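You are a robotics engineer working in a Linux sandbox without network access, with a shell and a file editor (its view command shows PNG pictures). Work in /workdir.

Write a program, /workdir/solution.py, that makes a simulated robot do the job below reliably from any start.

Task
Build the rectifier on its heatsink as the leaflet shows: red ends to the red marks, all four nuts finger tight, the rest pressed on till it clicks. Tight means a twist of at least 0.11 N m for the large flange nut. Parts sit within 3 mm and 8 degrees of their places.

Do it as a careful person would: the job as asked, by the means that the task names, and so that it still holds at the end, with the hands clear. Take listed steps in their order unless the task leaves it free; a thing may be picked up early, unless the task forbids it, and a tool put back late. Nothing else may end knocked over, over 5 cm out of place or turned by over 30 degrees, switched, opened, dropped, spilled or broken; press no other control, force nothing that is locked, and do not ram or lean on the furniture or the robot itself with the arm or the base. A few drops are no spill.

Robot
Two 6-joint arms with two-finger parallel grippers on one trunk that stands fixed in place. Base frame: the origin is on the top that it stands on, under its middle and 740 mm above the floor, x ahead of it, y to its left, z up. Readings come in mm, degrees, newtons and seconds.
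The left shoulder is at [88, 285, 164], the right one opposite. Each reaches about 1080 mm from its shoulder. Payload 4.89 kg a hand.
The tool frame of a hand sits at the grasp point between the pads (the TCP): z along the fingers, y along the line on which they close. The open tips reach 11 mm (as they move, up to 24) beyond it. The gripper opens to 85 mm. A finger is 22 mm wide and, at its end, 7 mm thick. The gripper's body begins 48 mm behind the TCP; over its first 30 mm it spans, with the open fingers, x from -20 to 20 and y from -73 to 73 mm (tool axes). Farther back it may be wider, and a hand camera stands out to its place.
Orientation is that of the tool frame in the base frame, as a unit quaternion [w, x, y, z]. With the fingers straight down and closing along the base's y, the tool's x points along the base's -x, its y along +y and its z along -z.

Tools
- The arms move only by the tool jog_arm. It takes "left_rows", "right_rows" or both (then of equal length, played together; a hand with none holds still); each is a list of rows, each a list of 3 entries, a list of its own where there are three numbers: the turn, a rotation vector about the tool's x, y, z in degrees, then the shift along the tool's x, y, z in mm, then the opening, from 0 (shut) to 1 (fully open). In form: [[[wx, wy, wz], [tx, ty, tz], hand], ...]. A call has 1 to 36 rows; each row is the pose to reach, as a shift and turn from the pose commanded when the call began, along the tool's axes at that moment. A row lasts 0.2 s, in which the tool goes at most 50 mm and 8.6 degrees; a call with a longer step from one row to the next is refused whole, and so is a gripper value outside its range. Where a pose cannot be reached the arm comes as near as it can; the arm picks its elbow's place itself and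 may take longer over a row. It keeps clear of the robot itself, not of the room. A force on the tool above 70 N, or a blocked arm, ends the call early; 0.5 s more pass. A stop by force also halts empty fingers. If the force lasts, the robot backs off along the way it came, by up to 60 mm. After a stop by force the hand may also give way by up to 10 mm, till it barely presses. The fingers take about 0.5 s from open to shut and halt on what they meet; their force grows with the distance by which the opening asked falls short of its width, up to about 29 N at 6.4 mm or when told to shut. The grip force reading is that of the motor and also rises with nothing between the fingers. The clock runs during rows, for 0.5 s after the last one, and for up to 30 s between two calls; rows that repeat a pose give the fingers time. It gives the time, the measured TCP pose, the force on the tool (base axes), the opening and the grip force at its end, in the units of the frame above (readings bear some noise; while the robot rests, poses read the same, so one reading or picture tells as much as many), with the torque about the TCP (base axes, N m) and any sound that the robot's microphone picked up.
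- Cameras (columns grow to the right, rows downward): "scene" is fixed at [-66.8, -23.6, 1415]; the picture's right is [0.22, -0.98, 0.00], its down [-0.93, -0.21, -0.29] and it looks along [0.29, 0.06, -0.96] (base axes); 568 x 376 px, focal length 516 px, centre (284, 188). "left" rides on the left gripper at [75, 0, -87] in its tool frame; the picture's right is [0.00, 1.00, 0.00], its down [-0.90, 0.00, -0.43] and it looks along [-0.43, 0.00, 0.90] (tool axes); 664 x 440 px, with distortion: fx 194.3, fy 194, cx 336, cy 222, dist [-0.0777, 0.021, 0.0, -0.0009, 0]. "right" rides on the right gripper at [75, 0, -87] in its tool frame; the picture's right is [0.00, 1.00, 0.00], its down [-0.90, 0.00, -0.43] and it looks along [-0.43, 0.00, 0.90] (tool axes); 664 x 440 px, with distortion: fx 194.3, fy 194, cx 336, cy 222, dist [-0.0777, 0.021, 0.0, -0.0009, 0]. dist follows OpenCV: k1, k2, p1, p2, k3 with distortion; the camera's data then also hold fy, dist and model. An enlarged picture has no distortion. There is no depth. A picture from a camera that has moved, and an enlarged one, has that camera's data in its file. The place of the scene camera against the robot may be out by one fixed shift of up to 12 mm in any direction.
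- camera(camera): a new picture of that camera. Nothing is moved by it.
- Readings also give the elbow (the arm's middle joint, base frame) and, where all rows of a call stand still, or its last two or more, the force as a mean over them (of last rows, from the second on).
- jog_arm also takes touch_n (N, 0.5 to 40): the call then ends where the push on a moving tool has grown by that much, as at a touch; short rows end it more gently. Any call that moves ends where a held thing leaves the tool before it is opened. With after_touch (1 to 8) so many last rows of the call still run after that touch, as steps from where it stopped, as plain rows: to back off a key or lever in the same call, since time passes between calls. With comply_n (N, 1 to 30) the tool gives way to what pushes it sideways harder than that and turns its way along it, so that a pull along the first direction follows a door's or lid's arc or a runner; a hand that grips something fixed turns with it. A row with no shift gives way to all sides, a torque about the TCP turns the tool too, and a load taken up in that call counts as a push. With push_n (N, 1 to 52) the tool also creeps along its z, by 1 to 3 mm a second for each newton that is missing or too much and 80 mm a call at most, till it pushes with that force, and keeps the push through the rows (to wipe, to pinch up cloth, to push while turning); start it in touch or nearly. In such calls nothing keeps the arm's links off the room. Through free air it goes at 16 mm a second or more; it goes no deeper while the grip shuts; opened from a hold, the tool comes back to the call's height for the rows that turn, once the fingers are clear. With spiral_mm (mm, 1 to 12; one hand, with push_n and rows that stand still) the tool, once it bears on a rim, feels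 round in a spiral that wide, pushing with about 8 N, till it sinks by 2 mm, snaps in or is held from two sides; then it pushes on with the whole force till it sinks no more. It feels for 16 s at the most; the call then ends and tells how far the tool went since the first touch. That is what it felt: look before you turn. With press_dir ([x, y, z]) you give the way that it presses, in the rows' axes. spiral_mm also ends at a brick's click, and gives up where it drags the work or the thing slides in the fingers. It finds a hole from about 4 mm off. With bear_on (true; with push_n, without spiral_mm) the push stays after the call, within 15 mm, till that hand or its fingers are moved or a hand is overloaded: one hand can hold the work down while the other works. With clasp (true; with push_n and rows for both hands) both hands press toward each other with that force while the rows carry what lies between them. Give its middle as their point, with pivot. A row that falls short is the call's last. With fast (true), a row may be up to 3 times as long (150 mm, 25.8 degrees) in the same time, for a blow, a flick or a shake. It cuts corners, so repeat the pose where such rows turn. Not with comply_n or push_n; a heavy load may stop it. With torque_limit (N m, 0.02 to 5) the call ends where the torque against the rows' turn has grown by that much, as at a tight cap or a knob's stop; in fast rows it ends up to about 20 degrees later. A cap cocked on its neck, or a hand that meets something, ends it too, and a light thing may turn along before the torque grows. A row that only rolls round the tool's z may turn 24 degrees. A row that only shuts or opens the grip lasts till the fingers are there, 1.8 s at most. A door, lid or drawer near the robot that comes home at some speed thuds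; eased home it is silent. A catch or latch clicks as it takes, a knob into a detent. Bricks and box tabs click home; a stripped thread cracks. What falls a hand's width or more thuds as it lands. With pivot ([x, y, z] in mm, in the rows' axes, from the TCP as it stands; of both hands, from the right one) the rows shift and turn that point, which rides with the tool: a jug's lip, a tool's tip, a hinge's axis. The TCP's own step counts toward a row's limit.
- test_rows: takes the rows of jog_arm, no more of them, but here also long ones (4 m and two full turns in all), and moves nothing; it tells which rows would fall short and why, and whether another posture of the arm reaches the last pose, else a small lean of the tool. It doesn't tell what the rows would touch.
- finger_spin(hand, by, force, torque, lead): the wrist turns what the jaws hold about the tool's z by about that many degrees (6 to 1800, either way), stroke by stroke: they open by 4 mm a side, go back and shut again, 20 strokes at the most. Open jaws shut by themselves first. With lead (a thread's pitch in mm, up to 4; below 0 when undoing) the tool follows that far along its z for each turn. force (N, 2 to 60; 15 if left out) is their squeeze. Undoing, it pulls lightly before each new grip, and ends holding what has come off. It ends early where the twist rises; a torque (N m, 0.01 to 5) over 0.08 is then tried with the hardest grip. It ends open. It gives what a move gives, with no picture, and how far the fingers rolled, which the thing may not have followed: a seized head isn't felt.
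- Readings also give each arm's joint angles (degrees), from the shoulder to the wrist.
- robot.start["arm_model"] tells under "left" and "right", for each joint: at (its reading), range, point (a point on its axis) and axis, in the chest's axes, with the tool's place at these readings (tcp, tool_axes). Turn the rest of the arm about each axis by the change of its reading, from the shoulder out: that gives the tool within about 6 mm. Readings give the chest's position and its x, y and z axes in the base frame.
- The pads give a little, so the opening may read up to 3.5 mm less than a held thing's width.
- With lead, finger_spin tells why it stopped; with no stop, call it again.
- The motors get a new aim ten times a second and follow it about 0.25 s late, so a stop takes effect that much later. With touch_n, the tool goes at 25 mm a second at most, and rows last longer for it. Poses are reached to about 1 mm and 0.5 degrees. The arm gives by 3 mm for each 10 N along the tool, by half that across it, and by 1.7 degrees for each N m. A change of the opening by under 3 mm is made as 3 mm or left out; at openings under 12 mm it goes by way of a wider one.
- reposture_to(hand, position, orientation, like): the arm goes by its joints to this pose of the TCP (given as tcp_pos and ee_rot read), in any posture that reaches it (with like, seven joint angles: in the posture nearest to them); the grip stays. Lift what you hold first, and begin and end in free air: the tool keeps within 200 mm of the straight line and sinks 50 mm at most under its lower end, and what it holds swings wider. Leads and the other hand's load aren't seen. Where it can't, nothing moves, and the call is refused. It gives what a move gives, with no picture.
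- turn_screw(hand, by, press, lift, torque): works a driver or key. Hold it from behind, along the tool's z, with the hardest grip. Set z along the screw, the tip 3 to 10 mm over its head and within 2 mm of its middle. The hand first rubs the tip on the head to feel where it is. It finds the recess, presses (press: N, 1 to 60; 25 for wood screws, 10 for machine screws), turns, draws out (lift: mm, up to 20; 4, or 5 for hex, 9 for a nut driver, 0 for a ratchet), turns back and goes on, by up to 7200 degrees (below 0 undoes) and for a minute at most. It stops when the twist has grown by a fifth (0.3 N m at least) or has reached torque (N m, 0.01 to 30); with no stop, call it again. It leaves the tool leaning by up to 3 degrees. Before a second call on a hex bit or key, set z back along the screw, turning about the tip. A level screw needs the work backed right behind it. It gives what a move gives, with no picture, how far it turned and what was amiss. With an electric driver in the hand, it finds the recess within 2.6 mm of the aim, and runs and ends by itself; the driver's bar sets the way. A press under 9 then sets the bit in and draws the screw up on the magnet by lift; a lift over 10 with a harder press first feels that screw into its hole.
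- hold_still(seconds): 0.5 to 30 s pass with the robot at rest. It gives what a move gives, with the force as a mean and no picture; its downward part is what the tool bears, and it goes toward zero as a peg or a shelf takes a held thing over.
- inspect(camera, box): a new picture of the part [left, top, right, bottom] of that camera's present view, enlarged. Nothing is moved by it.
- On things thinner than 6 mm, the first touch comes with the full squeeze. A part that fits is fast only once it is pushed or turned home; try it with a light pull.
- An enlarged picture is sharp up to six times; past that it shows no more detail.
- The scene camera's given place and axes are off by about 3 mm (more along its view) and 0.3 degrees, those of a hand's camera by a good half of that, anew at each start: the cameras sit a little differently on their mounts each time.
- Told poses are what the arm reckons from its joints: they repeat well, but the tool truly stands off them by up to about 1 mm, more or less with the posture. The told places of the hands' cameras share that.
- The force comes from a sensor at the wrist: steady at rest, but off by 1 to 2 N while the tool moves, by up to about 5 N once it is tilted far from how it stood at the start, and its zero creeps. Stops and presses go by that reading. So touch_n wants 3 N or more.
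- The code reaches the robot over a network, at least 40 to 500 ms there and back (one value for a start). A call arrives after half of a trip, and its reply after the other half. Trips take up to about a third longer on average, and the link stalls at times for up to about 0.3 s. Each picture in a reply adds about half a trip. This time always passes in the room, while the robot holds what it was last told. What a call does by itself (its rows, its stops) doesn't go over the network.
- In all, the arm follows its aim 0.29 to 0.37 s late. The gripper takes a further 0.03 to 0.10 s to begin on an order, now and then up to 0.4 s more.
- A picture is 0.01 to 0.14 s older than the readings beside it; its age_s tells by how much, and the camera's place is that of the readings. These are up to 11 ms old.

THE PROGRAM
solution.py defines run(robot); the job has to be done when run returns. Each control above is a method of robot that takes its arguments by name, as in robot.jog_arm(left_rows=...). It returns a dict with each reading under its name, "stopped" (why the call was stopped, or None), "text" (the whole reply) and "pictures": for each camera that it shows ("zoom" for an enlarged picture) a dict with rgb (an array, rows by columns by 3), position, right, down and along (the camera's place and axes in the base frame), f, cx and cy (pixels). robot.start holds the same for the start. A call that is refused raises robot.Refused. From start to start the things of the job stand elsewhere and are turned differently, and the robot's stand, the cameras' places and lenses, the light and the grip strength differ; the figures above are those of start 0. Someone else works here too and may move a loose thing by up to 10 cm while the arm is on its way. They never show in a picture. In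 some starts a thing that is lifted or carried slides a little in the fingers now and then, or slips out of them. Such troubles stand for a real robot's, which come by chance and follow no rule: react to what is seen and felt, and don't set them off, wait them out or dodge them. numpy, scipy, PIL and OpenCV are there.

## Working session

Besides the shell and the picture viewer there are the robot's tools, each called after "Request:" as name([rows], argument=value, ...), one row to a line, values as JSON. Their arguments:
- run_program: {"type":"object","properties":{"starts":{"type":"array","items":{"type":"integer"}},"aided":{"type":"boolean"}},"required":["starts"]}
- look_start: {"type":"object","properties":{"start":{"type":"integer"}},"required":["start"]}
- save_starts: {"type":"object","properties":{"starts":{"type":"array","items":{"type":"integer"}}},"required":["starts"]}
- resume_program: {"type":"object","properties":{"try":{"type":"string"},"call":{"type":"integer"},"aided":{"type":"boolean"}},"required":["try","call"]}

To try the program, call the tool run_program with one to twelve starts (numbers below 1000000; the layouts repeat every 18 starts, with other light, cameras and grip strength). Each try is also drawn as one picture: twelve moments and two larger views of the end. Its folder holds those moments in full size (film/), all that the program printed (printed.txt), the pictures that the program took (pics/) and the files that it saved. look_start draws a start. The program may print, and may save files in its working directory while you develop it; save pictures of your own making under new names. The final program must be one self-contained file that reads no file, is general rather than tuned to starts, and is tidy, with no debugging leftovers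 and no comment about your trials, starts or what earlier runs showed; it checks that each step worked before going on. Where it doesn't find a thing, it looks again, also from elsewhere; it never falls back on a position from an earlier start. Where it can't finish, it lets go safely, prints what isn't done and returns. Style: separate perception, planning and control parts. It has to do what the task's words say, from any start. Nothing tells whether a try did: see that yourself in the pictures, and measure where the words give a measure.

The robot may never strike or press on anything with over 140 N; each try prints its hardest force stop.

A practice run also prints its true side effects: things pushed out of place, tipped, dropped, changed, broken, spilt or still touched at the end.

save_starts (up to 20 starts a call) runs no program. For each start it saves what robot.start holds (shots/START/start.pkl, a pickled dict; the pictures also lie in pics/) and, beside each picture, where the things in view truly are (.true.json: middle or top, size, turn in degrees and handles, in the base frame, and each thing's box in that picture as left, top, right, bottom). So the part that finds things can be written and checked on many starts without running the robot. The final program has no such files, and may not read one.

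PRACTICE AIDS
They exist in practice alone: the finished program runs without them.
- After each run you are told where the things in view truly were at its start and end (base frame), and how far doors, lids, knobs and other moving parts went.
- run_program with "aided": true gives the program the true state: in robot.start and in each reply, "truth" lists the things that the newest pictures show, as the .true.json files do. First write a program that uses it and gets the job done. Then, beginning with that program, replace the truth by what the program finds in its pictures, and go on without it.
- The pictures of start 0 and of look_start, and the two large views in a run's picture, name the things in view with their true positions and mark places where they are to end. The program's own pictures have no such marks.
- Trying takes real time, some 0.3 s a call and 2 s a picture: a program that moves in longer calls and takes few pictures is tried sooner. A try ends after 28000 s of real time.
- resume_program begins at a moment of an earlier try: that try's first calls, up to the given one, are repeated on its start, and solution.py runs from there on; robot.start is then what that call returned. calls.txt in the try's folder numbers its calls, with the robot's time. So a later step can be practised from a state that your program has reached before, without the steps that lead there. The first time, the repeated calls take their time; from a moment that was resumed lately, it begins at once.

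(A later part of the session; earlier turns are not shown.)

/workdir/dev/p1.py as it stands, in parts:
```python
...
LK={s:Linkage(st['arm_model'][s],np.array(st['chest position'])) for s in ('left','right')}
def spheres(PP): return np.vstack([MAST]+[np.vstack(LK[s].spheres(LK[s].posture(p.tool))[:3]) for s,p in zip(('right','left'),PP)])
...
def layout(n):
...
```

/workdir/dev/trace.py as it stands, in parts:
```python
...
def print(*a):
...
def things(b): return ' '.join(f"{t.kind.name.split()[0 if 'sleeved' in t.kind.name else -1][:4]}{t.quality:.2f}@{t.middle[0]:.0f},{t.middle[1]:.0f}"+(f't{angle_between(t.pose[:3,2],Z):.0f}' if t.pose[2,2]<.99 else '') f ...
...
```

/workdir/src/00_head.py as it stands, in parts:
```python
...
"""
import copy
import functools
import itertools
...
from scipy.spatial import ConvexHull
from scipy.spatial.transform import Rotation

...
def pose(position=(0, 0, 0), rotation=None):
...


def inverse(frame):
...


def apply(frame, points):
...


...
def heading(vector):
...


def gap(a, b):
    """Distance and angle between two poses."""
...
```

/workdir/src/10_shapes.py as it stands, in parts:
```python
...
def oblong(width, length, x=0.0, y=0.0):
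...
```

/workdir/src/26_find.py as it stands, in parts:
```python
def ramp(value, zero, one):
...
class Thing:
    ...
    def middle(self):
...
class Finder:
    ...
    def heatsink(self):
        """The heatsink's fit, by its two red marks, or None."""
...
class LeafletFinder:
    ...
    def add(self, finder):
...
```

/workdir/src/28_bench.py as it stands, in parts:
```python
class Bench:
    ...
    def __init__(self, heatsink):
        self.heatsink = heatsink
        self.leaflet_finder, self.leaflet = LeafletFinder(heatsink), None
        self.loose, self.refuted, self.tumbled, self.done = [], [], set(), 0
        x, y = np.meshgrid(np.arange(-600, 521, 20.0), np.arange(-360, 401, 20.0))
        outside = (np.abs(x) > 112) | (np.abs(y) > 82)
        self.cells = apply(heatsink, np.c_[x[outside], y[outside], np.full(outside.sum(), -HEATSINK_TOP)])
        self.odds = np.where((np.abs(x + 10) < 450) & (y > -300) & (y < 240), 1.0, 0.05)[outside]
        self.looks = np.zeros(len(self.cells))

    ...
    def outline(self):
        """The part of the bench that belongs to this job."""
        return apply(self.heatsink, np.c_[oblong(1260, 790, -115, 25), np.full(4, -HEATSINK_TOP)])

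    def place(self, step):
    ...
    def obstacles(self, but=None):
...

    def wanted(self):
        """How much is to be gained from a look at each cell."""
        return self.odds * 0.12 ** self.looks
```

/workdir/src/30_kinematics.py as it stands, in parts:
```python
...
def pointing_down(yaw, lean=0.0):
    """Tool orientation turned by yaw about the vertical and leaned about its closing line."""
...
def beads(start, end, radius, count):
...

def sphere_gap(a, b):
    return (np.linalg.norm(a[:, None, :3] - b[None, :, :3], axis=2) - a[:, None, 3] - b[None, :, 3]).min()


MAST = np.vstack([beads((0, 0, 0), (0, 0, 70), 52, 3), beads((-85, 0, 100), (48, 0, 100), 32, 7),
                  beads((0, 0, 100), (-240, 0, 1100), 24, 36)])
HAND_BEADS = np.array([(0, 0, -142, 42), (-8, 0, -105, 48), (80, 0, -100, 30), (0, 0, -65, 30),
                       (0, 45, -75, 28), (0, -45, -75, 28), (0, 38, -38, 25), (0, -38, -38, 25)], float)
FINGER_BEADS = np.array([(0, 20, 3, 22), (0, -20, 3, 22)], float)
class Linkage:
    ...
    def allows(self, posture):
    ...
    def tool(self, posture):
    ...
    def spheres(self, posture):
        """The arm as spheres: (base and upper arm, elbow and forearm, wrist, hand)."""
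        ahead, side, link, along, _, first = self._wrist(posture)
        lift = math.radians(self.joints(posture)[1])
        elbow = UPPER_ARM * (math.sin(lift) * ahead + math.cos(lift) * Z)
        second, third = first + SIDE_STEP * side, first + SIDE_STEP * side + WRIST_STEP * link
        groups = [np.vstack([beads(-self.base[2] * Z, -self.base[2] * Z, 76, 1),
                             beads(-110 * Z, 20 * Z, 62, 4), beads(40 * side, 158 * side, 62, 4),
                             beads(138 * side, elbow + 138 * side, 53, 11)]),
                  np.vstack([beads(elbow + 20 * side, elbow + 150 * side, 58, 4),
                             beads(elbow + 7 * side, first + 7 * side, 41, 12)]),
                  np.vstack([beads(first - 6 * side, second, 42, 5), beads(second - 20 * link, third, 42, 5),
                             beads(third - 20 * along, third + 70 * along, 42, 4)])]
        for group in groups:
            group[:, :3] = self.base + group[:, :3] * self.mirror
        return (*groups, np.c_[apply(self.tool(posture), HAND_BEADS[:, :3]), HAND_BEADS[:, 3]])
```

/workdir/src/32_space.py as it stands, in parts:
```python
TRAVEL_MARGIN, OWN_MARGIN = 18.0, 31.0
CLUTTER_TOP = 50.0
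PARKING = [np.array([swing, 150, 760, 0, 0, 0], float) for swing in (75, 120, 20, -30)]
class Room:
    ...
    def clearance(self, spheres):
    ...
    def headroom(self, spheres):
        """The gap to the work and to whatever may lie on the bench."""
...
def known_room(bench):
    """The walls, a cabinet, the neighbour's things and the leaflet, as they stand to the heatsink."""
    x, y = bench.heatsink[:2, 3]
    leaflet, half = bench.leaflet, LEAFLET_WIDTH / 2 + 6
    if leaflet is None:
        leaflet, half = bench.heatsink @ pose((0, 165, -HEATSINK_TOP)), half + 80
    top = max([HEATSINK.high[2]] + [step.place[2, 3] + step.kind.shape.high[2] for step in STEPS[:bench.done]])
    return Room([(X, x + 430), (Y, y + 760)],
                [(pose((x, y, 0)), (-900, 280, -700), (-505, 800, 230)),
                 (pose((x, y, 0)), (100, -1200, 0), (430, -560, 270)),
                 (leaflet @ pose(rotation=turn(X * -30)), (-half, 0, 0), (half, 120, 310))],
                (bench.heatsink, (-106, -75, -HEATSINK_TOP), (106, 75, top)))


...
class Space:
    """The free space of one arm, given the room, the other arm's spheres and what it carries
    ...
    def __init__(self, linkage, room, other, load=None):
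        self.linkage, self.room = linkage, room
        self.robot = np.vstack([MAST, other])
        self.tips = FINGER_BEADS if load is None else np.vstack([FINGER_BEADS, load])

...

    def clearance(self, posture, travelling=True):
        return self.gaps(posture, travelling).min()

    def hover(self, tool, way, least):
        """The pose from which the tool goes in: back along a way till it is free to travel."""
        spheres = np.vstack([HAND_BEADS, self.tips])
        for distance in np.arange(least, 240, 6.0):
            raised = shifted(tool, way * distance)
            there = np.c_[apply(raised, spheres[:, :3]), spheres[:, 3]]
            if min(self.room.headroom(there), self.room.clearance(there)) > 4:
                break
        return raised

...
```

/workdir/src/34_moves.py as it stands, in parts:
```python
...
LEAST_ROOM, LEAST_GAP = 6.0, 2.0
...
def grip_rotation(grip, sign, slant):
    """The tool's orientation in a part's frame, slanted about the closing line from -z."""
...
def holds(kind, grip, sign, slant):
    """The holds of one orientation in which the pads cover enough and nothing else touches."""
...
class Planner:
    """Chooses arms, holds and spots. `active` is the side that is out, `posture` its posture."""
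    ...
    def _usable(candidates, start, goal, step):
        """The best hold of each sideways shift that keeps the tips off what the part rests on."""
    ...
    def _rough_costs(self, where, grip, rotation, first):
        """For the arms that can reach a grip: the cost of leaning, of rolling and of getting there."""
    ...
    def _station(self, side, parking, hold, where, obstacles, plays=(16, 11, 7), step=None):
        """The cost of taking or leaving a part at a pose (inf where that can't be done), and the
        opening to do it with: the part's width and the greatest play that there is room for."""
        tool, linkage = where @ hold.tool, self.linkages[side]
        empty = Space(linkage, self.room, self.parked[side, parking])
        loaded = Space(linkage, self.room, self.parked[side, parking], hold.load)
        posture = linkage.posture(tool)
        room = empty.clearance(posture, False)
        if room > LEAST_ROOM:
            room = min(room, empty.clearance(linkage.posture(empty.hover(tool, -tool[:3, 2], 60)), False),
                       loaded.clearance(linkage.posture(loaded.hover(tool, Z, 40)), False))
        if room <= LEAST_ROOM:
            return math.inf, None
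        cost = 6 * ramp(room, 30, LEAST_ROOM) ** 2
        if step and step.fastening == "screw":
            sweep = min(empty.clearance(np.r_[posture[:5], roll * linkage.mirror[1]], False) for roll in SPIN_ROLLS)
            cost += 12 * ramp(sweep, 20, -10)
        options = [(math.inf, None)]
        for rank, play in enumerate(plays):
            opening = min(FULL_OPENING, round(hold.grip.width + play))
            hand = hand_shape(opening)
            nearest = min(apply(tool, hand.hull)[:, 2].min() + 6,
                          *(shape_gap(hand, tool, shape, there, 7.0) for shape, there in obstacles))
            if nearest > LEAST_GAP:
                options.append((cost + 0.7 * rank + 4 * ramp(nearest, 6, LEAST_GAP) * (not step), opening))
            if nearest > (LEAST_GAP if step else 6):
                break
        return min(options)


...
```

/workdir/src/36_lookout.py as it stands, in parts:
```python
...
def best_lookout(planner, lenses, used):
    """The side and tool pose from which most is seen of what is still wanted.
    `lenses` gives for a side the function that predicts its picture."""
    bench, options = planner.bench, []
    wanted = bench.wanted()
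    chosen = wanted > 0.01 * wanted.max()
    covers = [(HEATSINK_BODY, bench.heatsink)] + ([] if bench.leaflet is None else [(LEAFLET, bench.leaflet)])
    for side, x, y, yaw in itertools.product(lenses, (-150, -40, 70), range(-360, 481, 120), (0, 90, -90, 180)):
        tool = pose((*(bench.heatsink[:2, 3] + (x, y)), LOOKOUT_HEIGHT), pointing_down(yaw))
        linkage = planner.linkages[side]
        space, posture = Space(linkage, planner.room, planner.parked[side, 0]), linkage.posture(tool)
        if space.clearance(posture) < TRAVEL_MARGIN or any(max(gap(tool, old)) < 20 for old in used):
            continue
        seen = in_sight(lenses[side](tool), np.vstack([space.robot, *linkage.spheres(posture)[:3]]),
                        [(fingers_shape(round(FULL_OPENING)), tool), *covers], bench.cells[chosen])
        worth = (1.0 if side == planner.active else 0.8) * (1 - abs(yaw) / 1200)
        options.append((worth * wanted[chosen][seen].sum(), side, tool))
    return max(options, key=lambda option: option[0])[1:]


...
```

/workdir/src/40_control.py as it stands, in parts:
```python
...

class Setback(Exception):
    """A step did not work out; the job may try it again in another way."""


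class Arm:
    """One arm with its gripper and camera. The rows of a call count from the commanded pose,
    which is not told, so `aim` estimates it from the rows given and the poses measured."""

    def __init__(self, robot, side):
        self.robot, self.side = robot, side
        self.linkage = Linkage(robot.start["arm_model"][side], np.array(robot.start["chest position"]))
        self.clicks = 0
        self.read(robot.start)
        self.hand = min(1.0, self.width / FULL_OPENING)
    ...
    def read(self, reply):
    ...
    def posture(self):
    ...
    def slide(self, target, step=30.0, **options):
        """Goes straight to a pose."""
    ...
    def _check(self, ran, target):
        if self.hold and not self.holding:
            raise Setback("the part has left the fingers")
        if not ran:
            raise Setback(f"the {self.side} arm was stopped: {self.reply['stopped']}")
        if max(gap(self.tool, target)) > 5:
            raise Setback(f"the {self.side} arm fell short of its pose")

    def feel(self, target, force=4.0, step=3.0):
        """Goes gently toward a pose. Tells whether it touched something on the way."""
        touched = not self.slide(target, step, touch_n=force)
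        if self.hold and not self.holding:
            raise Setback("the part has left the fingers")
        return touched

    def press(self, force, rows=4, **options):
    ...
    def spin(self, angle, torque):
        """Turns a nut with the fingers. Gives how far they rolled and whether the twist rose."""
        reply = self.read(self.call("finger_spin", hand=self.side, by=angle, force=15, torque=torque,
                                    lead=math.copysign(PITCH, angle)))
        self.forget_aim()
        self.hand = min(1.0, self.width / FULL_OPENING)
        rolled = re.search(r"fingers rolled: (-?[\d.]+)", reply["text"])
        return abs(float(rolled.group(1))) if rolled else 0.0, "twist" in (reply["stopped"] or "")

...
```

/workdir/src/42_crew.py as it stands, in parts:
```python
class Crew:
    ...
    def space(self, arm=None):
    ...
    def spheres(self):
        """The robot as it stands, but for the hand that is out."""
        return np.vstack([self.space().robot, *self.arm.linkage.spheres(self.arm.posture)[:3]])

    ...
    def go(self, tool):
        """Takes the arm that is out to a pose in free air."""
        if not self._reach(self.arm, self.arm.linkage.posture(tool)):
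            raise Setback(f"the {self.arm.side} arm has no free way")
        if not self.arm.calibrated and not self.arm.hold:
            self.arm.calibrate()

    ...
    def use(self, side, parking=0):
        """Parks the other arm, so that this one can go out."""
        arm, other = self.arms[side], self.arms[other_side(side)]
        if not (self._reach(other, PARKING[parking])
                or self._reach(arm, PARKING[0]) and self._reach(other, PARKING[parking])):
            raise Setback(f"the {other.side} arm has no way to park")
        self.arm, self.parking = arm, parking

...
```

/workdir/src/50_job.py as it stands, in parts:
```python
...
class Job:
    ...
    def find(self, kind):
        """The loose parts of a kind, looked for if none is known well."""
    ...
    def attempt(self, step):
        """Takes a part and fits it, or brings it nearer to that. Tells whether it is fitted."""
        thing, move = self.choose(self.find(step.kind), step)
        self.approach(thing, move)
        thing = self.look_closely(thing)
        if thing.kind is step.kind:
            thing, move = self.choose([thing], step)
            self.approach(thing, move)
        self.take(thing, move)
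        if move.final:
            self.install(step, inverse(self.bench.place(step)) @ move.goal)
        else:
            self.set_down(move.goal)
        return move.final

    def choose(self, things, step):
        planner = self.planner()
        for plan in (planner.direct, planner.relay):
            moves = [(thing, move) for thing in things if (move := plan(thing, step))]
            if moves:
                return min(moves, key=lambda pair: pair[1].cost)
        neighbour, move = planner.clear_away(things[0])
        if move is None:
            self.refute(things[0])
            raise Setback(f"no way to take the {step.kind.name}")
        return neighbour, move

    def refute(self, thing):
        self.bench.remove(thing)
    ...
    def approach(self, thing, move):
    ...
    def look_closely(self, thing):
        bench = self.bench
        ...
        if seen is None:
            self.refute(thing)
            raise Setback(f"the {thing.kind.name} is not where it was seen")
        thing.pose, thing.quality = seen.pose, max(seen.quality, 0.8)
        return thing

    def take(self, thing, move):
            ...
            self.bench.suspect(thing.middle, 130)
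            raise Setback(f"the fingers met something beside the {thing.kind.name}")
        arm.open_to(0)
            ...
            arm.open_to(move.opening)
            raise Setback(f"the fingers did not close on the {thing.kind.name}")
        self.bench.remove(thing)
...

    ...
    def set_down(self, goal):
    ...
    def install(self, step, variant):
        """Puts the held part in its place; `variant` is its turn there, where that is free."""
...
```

```bash
cd /workdir && cat > dev/ed.py <<'EOF'
def sub(f,a,b,n=1):
    p='/workdir/src/'+f if not f.startswith('dev/') else '/workdir/'+f
    s=open(p).read(); assert s.count(a)==n,(f,a,s.count(a)); open(p,'w').write(s.replace(a,b))
def between(f,a,b,new):
    p='/workdir/src/'+f if not f.startswith('dev/') else '/workdir/'+f
    s=open(p).read(); assert s.count(a)==1,(f,a,s.count(a)); i=s.index(a); j=s.index(b,i+1) if b else len(s)
    open(p,'w').write(s[:i]+new+s[j:])
EOF
python3 - <<'EOF'
exec(open('/workdir/dev/ed.py').read())
sub('30_kinematics.py','''np.vstack([beads(-self.base[2] * Z, -self.base[2] * Z, 76, 1),
                             beads(-110 * Z, 20 * Z, 62, 4), beads(40 * side, 158 * side, 62, 4),
                             beads(138 * side, elbow + 138 * side, 53, 11)]),''','''np.vstack([beads(-self.base[2] * Z, -67 * Z, 74, 3), beads(-24 * Z, 20 * Z, 58, 2),
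                             beads(40 * side, 158 * side, 61, 4),
                             beads(138 * side, elbow + 138 * side, 53, 11)]),''')
sub('30_kinematics.py','''(0, 0, -142, 42), (-8, 0, -105, 48), (80, 0, -100, 30), (0, 0, -65, 30),''','''(80, 0, -100, 30), (0, 0, -142, 42), (-8, 0, -105, 48), (0, 0, -65, 30),''')
sub('32_space.py','TRAVEL_MARGIN, OWN_MARGIN = 18.0, 31.0\n','TRAVEL_MARGIN = 18.0\nLINK_MARGIN, CAMERA_MARGIN = 27.0, 7.0\n')
between('32_space.py','        self.linkage, self.room = linkage, room','    def clearance(self, posture','''        self.linkage, self.room, self.other = linkage, room, other
        load = np.zeros((0, 4)) if load is None else load
        self.carried = np.vstack([HAND_BEADS, FINGER_BEADS, load])
        self.margins = np.r_[CAMERA_MARGIN, [LINK_MARGIN] * (len(self.carried) - len(load) - 1), [0] * len(load)]

    def _hand(self, tool):
        return np.c_[apply(tool, self.carried[:, :3]), self.carried[:, 3]]

    def gaps(self, posture, travelling=True):
        """The gaps of a posture to the room, the mast, the arms' links and the things below.
        At work, the hand and its load may come near the room and these things."""
        if not self.linkage.allows(posture):
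            return np.full(5, -np.inf)
        upper, fore, wrist, _ = self.linkage.spheres(posture)
        hand = self._hand(self.linkage.tool(posture))
        outer = np.vstack([upper[5:], fore, wrist])
        shy = np.vstack([outer, hand]) if travelling else outer
        own = min(sphere_gap(wrist, upper) - LINK_MARGIN, sphere_gap(hand, upper, self.margins),
                  sphere_gap(hand, fore) + 10)
        return np.array([self.room.clearance(shy), sphere_gap(np.vstack([outer, hand]), MAST), own,
                         min(sphere_gap(outer, self.other) - LINK_MARGIN,
                             sphere_gap(hand, self.other, self.margins)),
                         self.room.headroom(shy)])

''')
sub('32_space.py','''        spheres = np.vstack([HAND_BEADS, self.tips])
''','')
sub('32_space.py','''there = np.c_[apply(raised, spheres[:, :3]), spheres[:, 3]]''','there = self._hand(raised)')
sub('30_kinematics.py','''def sphere_gap(a, b):
    return (np.linalg.norm(a[:, None, :3] - b[None, :, :3], axis=2) - a[:, None, 3] - b[None, :, 3]).min()
''','''def sphere_gap(a, b, margins=0.0):
    """The least gap between two sets of spheres, less a margin for each of the first."""
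    return (cdist(a[:, :3], b[:, :3]) - (a[:, 3] + margins)[:, None] - b[:, 3]).min()
''')
sub('00_head.py','from scipy.spatial.transform','from scipy.spatial.distance import cdist\nfrom scipy.spatial.transform')
sub('42_crew.py','np.vstack([self.space().robot, *','np.vstack([MAST, self.space().other, *')
sub('36_lookout.py','np.vstack([space.robot, *','np.vstack([MAST, space.other, *')
EOF
grep -n "\.robot\b" src/3*.py src/42*.py src/50*.py | head; time python3 dev/p1.py | cut -c1-400
```

```text
0 False first diode module NO PLAN [186. 390.  18.] 5s mod:r1 cap:l3 swi:l0 lin:l2L5 lin:l1 1:l0 2:l0 3:l0 4:l0 boo:l1g1 sen:l1g1
1 True mod:r3 mod:r1 cap:l3 swi:l0 lin:l1 lin:l2 1:l1 2:l0 3:l1 4:l0 boo:l1 sen:l1
2 True mod:l6 mod:l2g1 cap:l1 swi:l0 lin:r4 lin:r1 1:r1 2:l2 3:l0 4:l3 boo:l0 sen:l2
3 True mod:r13g1L15>relay[112.  33.][274. 202.] mod:r0 mod:r2L4 cap:r1 swi:r0 lin:r0 lin:r1 1:r0 2:r0 3:r0 4:l2 boo:l1 sen:l2g1
4 False mod:r1 second diode module NO PLAN [189. 409.  18.] 3s cap:r1 swi:r0 lin:l2 lin:l0 1:l0 2:l0 3:l0 4:l0 boo:l0 sen:l1
5 True mod:r1 mod:r6g2 cap:r2 swi:r1 lin:r3g1 lin:r4>relay[439. 287.][ 378. -176.] lin:l17L45>relay[ 356. -176.][ 337. -236.] lin:l0 1:l0 2:l0 3:l8L15>relay[91. 67.][336. -96.] 3:l0 4:l0 boo:l1 sen:l1g1
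6 True mod:r2 mod:r1 cap:r0 swi:l2 lin:l1 lin:l2 1:l1 2:l0 3:l0 4:l1 boo:l1 sen:l11L15>relay[ 190. -367.][ 318. -295.] sen:l0
7 True mod:r16g3L15>relay[198. 422.][ 357. -115.] mod:r1 mod:r1 cap:r1 swi:r9L15>relay[103. -45.][337.  45.] swi:r0 lin:r2 lin:r1 1:r1 2:l2 3:l0 4:r2 boo:r1 sen:r1
8 True mod:l3 mod:l2 cap:l1 swi:l0 lin:l0 lin:l2g1 1:l0 2:l8L15>relay[273. 515.][358.  22.] 2:l0 3:l0 4:l0 boo:l1 sen:r13g1L15>relay[129. 300.][338.  22.] sen:r1
9 True mod:l24g2L45>relay[125. 532.][346.  14.] mod:l2 mod:l4g1 cap:r3 swi:r0 lin:r8L15>relay[241. 461.][346.  74.] lin:r0 lin:l18L30>relay[453. 601.][346.  14.] lin:l2 1:r2 2:r0 3:l11 4:l1 boo:l1 sen:r10L15>relay[ 98. 282.][346.  14.] sen:r0
10 True mod:l2 mod:l0 cap:l1 swi:l0 lin:r2 lin:r1 1:r0 2:r0 3:r0 4:r0 boo:l2 sen:l1
11 True mod:r0 mod:r1 cap:r0 swi:r0 lin:r2 lin:r1 1:r0 2:r0 3:r0 4:l2 boo:l1 sen:l3g1
12 True mod:r1 mod:l2 cap:l1 swi:l0 lin:l2L5 lin:r4L5 1:r1 2:r0 3:r0 nut 4 UNKNOWN boo:r0 sen:r0
13 True mod:r0 mod:r0 cap:r0 swi:r0 lin:r0 lin:r1 1:l2 2:l0 3:l0 4:l0 boo:l1 sen:l0
14 True mod:l2 mod:l2 cap:l1 swi:l0 lin:r3 lin:r1 1:r0 2:r0 3:r0 4:r0 boo:r1 sen:r0
15 True mod:r6g2 mod:r10g3 cap:r1 swi:r0 lin:r3 lin:r2 1:l7 2:l11L15>relay[111. -17.][348.  14.] 2:l0 3:l0 4:l0 boo:l0 sen:r6g1
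16 True mod:r14g3L15>relay[187. 357.][395. -56.] mod:r1 mod:r4 cap:r1 swi:r0 lin:r22g1L35>relay[297. 298.][416. -76.](3s) lin:r1 lin:l4 1:l1 2:l0 3:l0 4:l0 boo:l9g1 sen:l1g1
17 True mod:r7g1 mod:r0 cap:r0 swi:r0 lin:r1 lin:l3 1:l0 2:l0 3:l0 4:l0 boo:l0 sen:l1
real	0m37.783s
user	0m37.805s
sys	0m0.159s
```

```bash
cd /workdir && cat > dev/p2.py <<'EOF'
__name__='x'; exec(open('/workdir/dev/p1.py').read())
n=int(sys.argv[1]); spot=np.array([float(a) for a in sys.argv[2:4]])
b=layout(n); thing=min(b.loose,key=lambda t:np.linalg.norm(t.middle[:2]-spot)); kind=thing.kind
print(kind.name,thing.middle,heading(thing.pose[:3,0]),b.heatsink[:3,3])
P=Planner(b,LK,'right',LK['right'].posture(pose((275,-60,390),pointing_down(0)))); rows=[]
for gi,grip in enumerate(kind.grips):
  for sign in (1,-1):
    for slant in range(-180,180,15):
        R=grip_rotation(grip,sign,slant)
        for side in P._rough_costs(thing.pose,grip,R,True):
            hs=P._usable(holds(kind,grip,sign,slant),thing.pose,thing.pose,None)
            for h in hs[:1]:
                T=thing.pose@h.tool; lk=LK[side]
                for pk in range(len(PARKING)):
                    e=Space(lk,P.room,P.parked[side,pk]); l=Space(lk,P.room,P.parked[side,pk],h.load)
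                    g=[e.gaps(lk.posture(T),False),e.gaps(lk.posture(e.hover(T,-T[:3,2],60)),False),l.gaps(lk.posture(l.hover(T,Z,40)),False)]
                    rows.append((np.min(g),side,pk,gi,sign,slant,*[x.round() for x in g],P._station(side,pk,h,thing.pose,b.obstacles(thing))))
rows.sort(key=lambda r:-r[0]); seen=set()
for r in rows:
    k=(r[1],*r[3:6])
    if k not in seen and len(seen)<12: print(round(r[0]),*r[1:]); seen.add(k)
EOF
python3 dev/p2.py 0 186 390; python3 dev/p2.py 4 189 409
```

```text
diode module [186.12 390.34  18.25] -138.4844701134848 [314.76 125.03  45.71]
1 right 0 1 1 -15 [255.  64. 130.  15.  53.] [278.  78. 131.  28.  53.] [287.  72. 130.   1.  53.] (inf, None)
1 right 0 1 -1 15 [255.  64. 132.   5.  53.] [278.  78. 132.  23.  53.] [287.  72. 132.   1.  53.] (inf, None)
1 left 0 1 -1 45 [184. 169.  19. 323.  53.] [176. 171.  67. 326.  53.] [184. 169.   1. 334.  53.] (inf, None)
1 left 0 1 1 -45 [184. 169.  19. 323.  53.] [176. 171.  71. 326.  53.] [184. 169.   1. 334.  53.] (inf, None)
1 left 0 0 1 -30 [192. 173.   3. 321.  53.] [174. 170.  30. 345.  53.] [166. 173.   1. 351.  53.] (inf, None)
1 left 0 0 -1 30 [192. 173.   3. 321.  53.] [174. 170.  30. 345.  53.] [166. 173.   1. 351.  53.] (inf, None)
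1 left 0 0 -1 45 [186. 169.   5. 323.  53.] [179. 170.  56. 328.  53.] [185. 169.   1. 335.  53.] (inf, None)
1 left 0 0 1 -45 [186. 169.   5. 323.  53.] [179. 170.  56. 328.  53.] [185. 169.   1. 335.  53.] (inf, None)
1 right 0 0 1 -30 [218.  82. 146.   3.  53.] [232. 100. 146.  30.  53.] [250.  88. 146.   1.  53.] (inf, None)
1 right 0 0 -1 30 [218.  82. 146.   3.  53.] [232. 100. 146.  30.  53.] [250.  88. 146.   1.  53.] (inf, None)
1 right 0 1 1 -45 [165. 111. 158.  19.  53.] [175. 138. 159.  71.  53.] [197. 114. 158.   1.  53.] (inf, None)
1 left 0 1 1 -30 [190. 171.  18. 324.  53.] [178. 169.  45. 344.  53.] [168. 171.   1. 351.  53.] (inf, None)
diode module [189.09 408.93  18.26] -129.5448965181293 [316.79 225.37  46.78]
1 right 0 0 1 -45 [162. 102. 159.   5.  47.] [167. 129. 160.  56.  53.] [194. 104. 159.   1.  53.] (inf, None)
1 right 0 0 -1 45 [162. 102. 159.   5.  47.] [167. 129. 160.  56.  53.] [194. 104. 159.   1.  53.] (inf, None)
1 left 0 0 1 -45 [218. 173.   5. 321.  47.] [214. 170.  56. 322.  53.] [218. 173.   1. 317.  53.] (inf, None)
1 left 0 0 -1 45 [218. 173.   5. 321.  47.] [214. 170.  56. 322.  53.] [218. 173.   1. 317.  53.] (inf, None)
1 right 0 1 1 -30 [203.  86. 147.  18.  53.] [215. 103. 148.  45.  53.] [235.  90. 147.   1.  53.] (inf, None)
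1 right 0 1 -1 30 [203.  86. 147.  18.  53.] [215. 103. 148.  45.  53.] [235.  90. 147.   1.  53.] (inf, None)
1 left 0 0 1 -30 [223. 167.   4. 301.  53.] [220. 174.  30. 318.  53.] [223. 151.   1. 317.  53.] (inf, None)
1 left 0 0 -1 30 [223. 167.   4. 301.  53.] [220. 174.  30. 318.  53.] [223. 151.   1. 317.  53.] (inf, None)
1 left 0 1 1 -45 [217. 171.  20. 322.  46.] [208. 169.  79. 323.  53.] [217. 171.   1. 319.  53.] (inf, None)
1 left 0 1 1 -30 [222. 178.  18. 307.  53.] [219. 173.  45. 320.  53.] [222. 164.   1. 319.  53.] (inf, None)
1 right 0 1 1 -15 [250.  60. 133.  15.  53.] [271.  71. 133.  28.  53.] [282.  64. 133.   1.  53.] (inf, None)
1 right 0 1 -1 15 [250.  60. 133.   5.  53.] [271.  71. 133.  23.  53.] [282.  64. 133.   1.  53.] (inf, None)
```

```bash
cd /workdir && python3 - <<'EOF'
exec(open('/workdir/dev/ed.py').read())
sub('32_space.py','LINK_MARGIN, CAMERA_MARGIN = 27.0, 7.0','LINK_MARGIN, CAMERA_MARGIN, LOAD_MARGIN = 27.0, 7.0, -10.0')
sub('32_space.py','''        self.margins = np.r_[CAMERA_MARGIN, [LINK_MARGIN] * (len(self.carried) - len(load) - 1), [0] * len(load)]
''','''        self.margins = np.repeat([CAMERA_MARGIN, LINK_MARGIN, LOAD_MARGIN],
                                 [1, len(self.carried) - len(load) - 1, len(load)])
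''')
# barring, shortfall
sub('28_bench.py','''        self.heatsink = heatsink
''','''        self.origin = self.heatsink = heatsink
''')
sub('28_bench.py','''        self.loose, self.refuted, self.tumbled, self.done = [], [], set(), 0
''','''        self.loose, self.refuted, self.tumbled, self.done = [], [], set(), 0
        self.mishaps = []
''')
sub('28_bench.py','apply(self.heatsink, np.c_[oblong(1260','apply(self.origin, np.c_[oblong(1260')
sub('28_bench.py','''    def wanted(self):''','''    def mishaps_near(self, side, tool):
        """How often an arm has already failed at about this pose."""
        return sum(side == other and max(np.divide(gap(tool, there), (12, 12))) < 1
                   for other, there in self.mishaps)

    def wanted(self):''')
sub('32_space.py','''    x, y = bench.heatsink[:2, 3]
''','''    x, y = bench.origin[:2, 3]
''')
sub('32_space.py','bench.heatsink @ pose((0, 165','bench.origin @ pose((0, 165')
sub('34_moves.py','''        if room <= LEAST_ROOM:
            return math.inf, None
        cost = 6 * ramp(room, 30, LEAST_ROOM) ** 2
''','''        mishaps = self.bench.mishaps_near(side, tool)
        if room <= LEAST_ROOM or mishaps > 1:
            return math.inf, None
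        cost = 5 * ramp(room, 22, LEAST_ROOM) ** 2 + 5 * mishaps
''')
sub('40_control.py','''        if max(gap(self.tool, target)) > 5:
            raise Setback(f"the {self.side} arm fell short of its pose")
''','''        if max(gap(self.tool, target)) > 4:
            raise OutOfReach(f"the {self.side} arm fell short of its pose")
''')
sub('40_control.py','''        touched = not self.slide(target, step, touch_n=force)
        if self.hold and not self.holding:
            raise Setback("the part has left the fingers")
        return touched
''','''        touched = not self.slide(target, step, touch_n=force)
        self._check(True, self.tool if touched else target)
        return touched
''')
sub('40_control.py','''class Arm:
''','''class OutOfReach(Setback):
    """The arm could not get to a pose."""


class Arm:
''')
sub('40_control.py','''"twist" in (reply["stopped"] or "")''','''"torque asked" in (reply["stopped"] or "")''')
between('50_job.py','        thing, move = self.choose(self.find(step.kind), step)','    def choose','''        thing, move = self.choose(self.find(step.kind), step)
        with self.noting(move.side, thing.pose @ move.hold.tool):
            self.approach(thing, move)
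        self.look_closely(thing)
        if thing.kind is step.kind:
            thing, move = self.choose([thing], step)
        with self.noting(move.side, thing.pose @ move.hold.tool):
            self.approach(thing, move)
            self.take(thing, move)
        with self.noting(move.side, move.goal @ move.hold.tool):
            if move.final:
                self.install(step, inverse(self.bench.place(step)) @ move.goal)
            else:
                self.set_down(move.goal)
        return move.final

    @contextlib.contextmanager
    def noting(self, side, tool):
        """Notes where an arm fails, so that the next plan goes another way."""
        try:
            yield
        except Setback as setback:
            self.bench.mishaps += [(side, tool)] * setback.weight
            raise

''')
sub('50_job.py','''        thing.pose, thing.quality = seen.pose, max(seen.quality, 0.8)
        return thing
''','''        thing.pose, thing.quality = seen.pose, max(seen.quality, 0.8)
''')
between('40_control.py','class Setback','class Arm:','''class Setback(Exception):
    """A step did not work out; the job may try it again. The weight tells how much that speaks
    against the pose of the arm: with 1 another pose is better, with 2 this one is of no use."""

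    def __init__(self, message, weight=0):
        super().__init__(message)
        self.weight = weight


''')
sub('40_control.py','''raise OutOfReach(f"the {self.side} arm fell short of its pose")''','''raise Setback(f"the {self.side} arm fell short of its pose", 2)''')
sub('40_control.py','''arm was stopped: {self.reply['stopped']}")''','''arm was stopped: {self.reply['stopped']}", 2)''')
sub('42_crew.py','''arm has no free way")''','''arm has no free way", 2)''')
sub('42_crew.py','''arm has no way to park")''','''arm has no way to park", 1)''')
sub('50_job.py','''beside the {thing.kind.name}")''','''beside the {thing.kind.name}", 1)''')
sub('50_job.py','''close on the {thing.kind.name}")''','''close on the {thing.kind.name}", 1)''')
sub('00_head.py','import copy\n','import contextlib\nimport copy\n')
EOF
time python3 dev/p1.py | cut -c1-400; python3 dev/build.py dev/trace.py
```

```text
0 True mod:r12g1L15>relay[186. 390.][315. 305.] mod:r1 mod:r1 cap:l2 swi:l0 lin:l2L5 lin:l1 1:l0 2:l0 3:l0 4:l0 boo:l1g1 sen:l1g1
1 True mod:r2 mod:r1 cap:l3 swi:l0 lin:l1 lin:l2 1:l1 2:l0 3:l1 4:l0 boo:l1 sen:l0
2 True mod:l4 mod:l1g1 cap:l1 swi:l0 lin:r2 lin:r1 1:r1 2:r2 3:r0 4:r3 boo:r0 sen:l3
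3 True mod:r11g1L15>relay[112.  33.][274. 202.] mod:r0 mod:r2L4 cap:r1 swi:r0 lin:r0 lin:r1 1:r0 2:r0 3:r0 4:l2 boo:l1 sen:l2g1
4 True mod:r1 mod:r12g1L15>relay[189. 409.][338. -55.] mod:r1 cap:r1 swi:r0 lin:l2 lin:l0 1:l0 2:l0 3:l0 4:l0 boo:l0 sen:l1
5 True mod:r1 mod:r5g2 cap:r2 swi:r0 lin:r1g1 lin:r4>relay[439. 287.][ 378. -176.] lin:l17L45>relay[ 356. -176.][ 337. -236.] lin:l0 1:l0 2:l0 3:l8L15>relay[91. 67.][336. -96.] 3:l0 4:l0 boo:l1 sen:l1g1
6 True mod:r2 mod:r1 cap:r0 swi:r1 lin:r2 lin:r2 1:r1 2:r0 3:l2 4:l1 boo:l1 sen:l10L15>relay[ 190. -367.][ 318. -295.] sen:l0
7 True mod:r15g3L15>relay[198. 422.][ 357. -115.] mod:r1 mod:r1 cap:r1 swi:r8L15>relay[103. -45.][337.  45.] swi:r0 lin:r1 lin:r1 1:r1 2:l2 3:l0 4:r2 boo:r1 sen:r1
8 True mod:l3 mod:l2 cap:l1 swi:l0 lin:l0 lin:l2g1 1:l0 2:l7L15>relay[273. 515.][358.  22.] 2:l0 3:l0 4:l0 boo:l1 sen:r12g1L15>relay[129. 300.][338.  22.] sen:r1
9 True mod:l23g2L45>relay[125. 532.][346.  14.] mod:l2 mod:l3 cap:r2 swi:r0 lin:r8L15>relay[241. 461.][346.  74.] lin:r0 lin:l16L30>relay[453. 601.][346.  14.] lin:l2 1:r2 2:r0 3:l10 4:l0 boo:l1 sen:r9L15>relay[ 98. 282.][346.  14.] sen:r0
10 True mod:l2 mod:l0 cap:l1 swi:l0 lin:r2 lin:r1 1:r0 2:r0 3:r0 4:r0 boo:l2 sen:l1
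11 True mod:r0 mod:r1 cap:r0 swi:r0 lin:r2 lin:r1 1:r0 2:r0 3:r0 4:l2 boo:l1 sen:l3g1
12 True mod:r1 mod:l2 cap:l1 swi:l0 lin:l2L5 lin:r4L5 1:r1 2:r0 3:r0 nut 4 UNKNOWN boo:r0 sen:r0
13 True mod:r0 mod:r0 cap:r0 swi:r0 lin:r0 lin:r1 1:l2 2:l0 3:l0 4:l0 boo:l1 sen:l0
14 True mod:l2 mod:l2 cap:l1 swi:l0 lin:r3 lin:r1 1:r0 2:r0 3:r0 4:r0 boo:r1 sen:r0
15 True mod:r5g2 mod:r8g3 cap:r1 swi:r0 lin:r3 lin:r2 1:l6 2:l10L15>relay[111. -17.][348.  14.] 2:l0 3:l0 4:l0 boo:l0 sen:r4g1
16 True mod:r13g3L15>relay[187. 357.][395. -56.] mod:r1 mod:r4 cap:r1 swi:r0 lin:r22g1L35>relay[297. 298.][416. -76.](3s) lin:r1 lin:l4 1:l1 2:l0 3:l0 4:l0 boo:l7g1 sen:l1g1
17 True mod:r6g3 mod:r1 cap:r0 swi:r0 lin:r1 lin:l3 1:l0 2:l0 3:l0 4:l0 boo:l0 sen:l1
2373 lines
real	0m31.247s
user	0m31.346s
sys	0m0.093s
```

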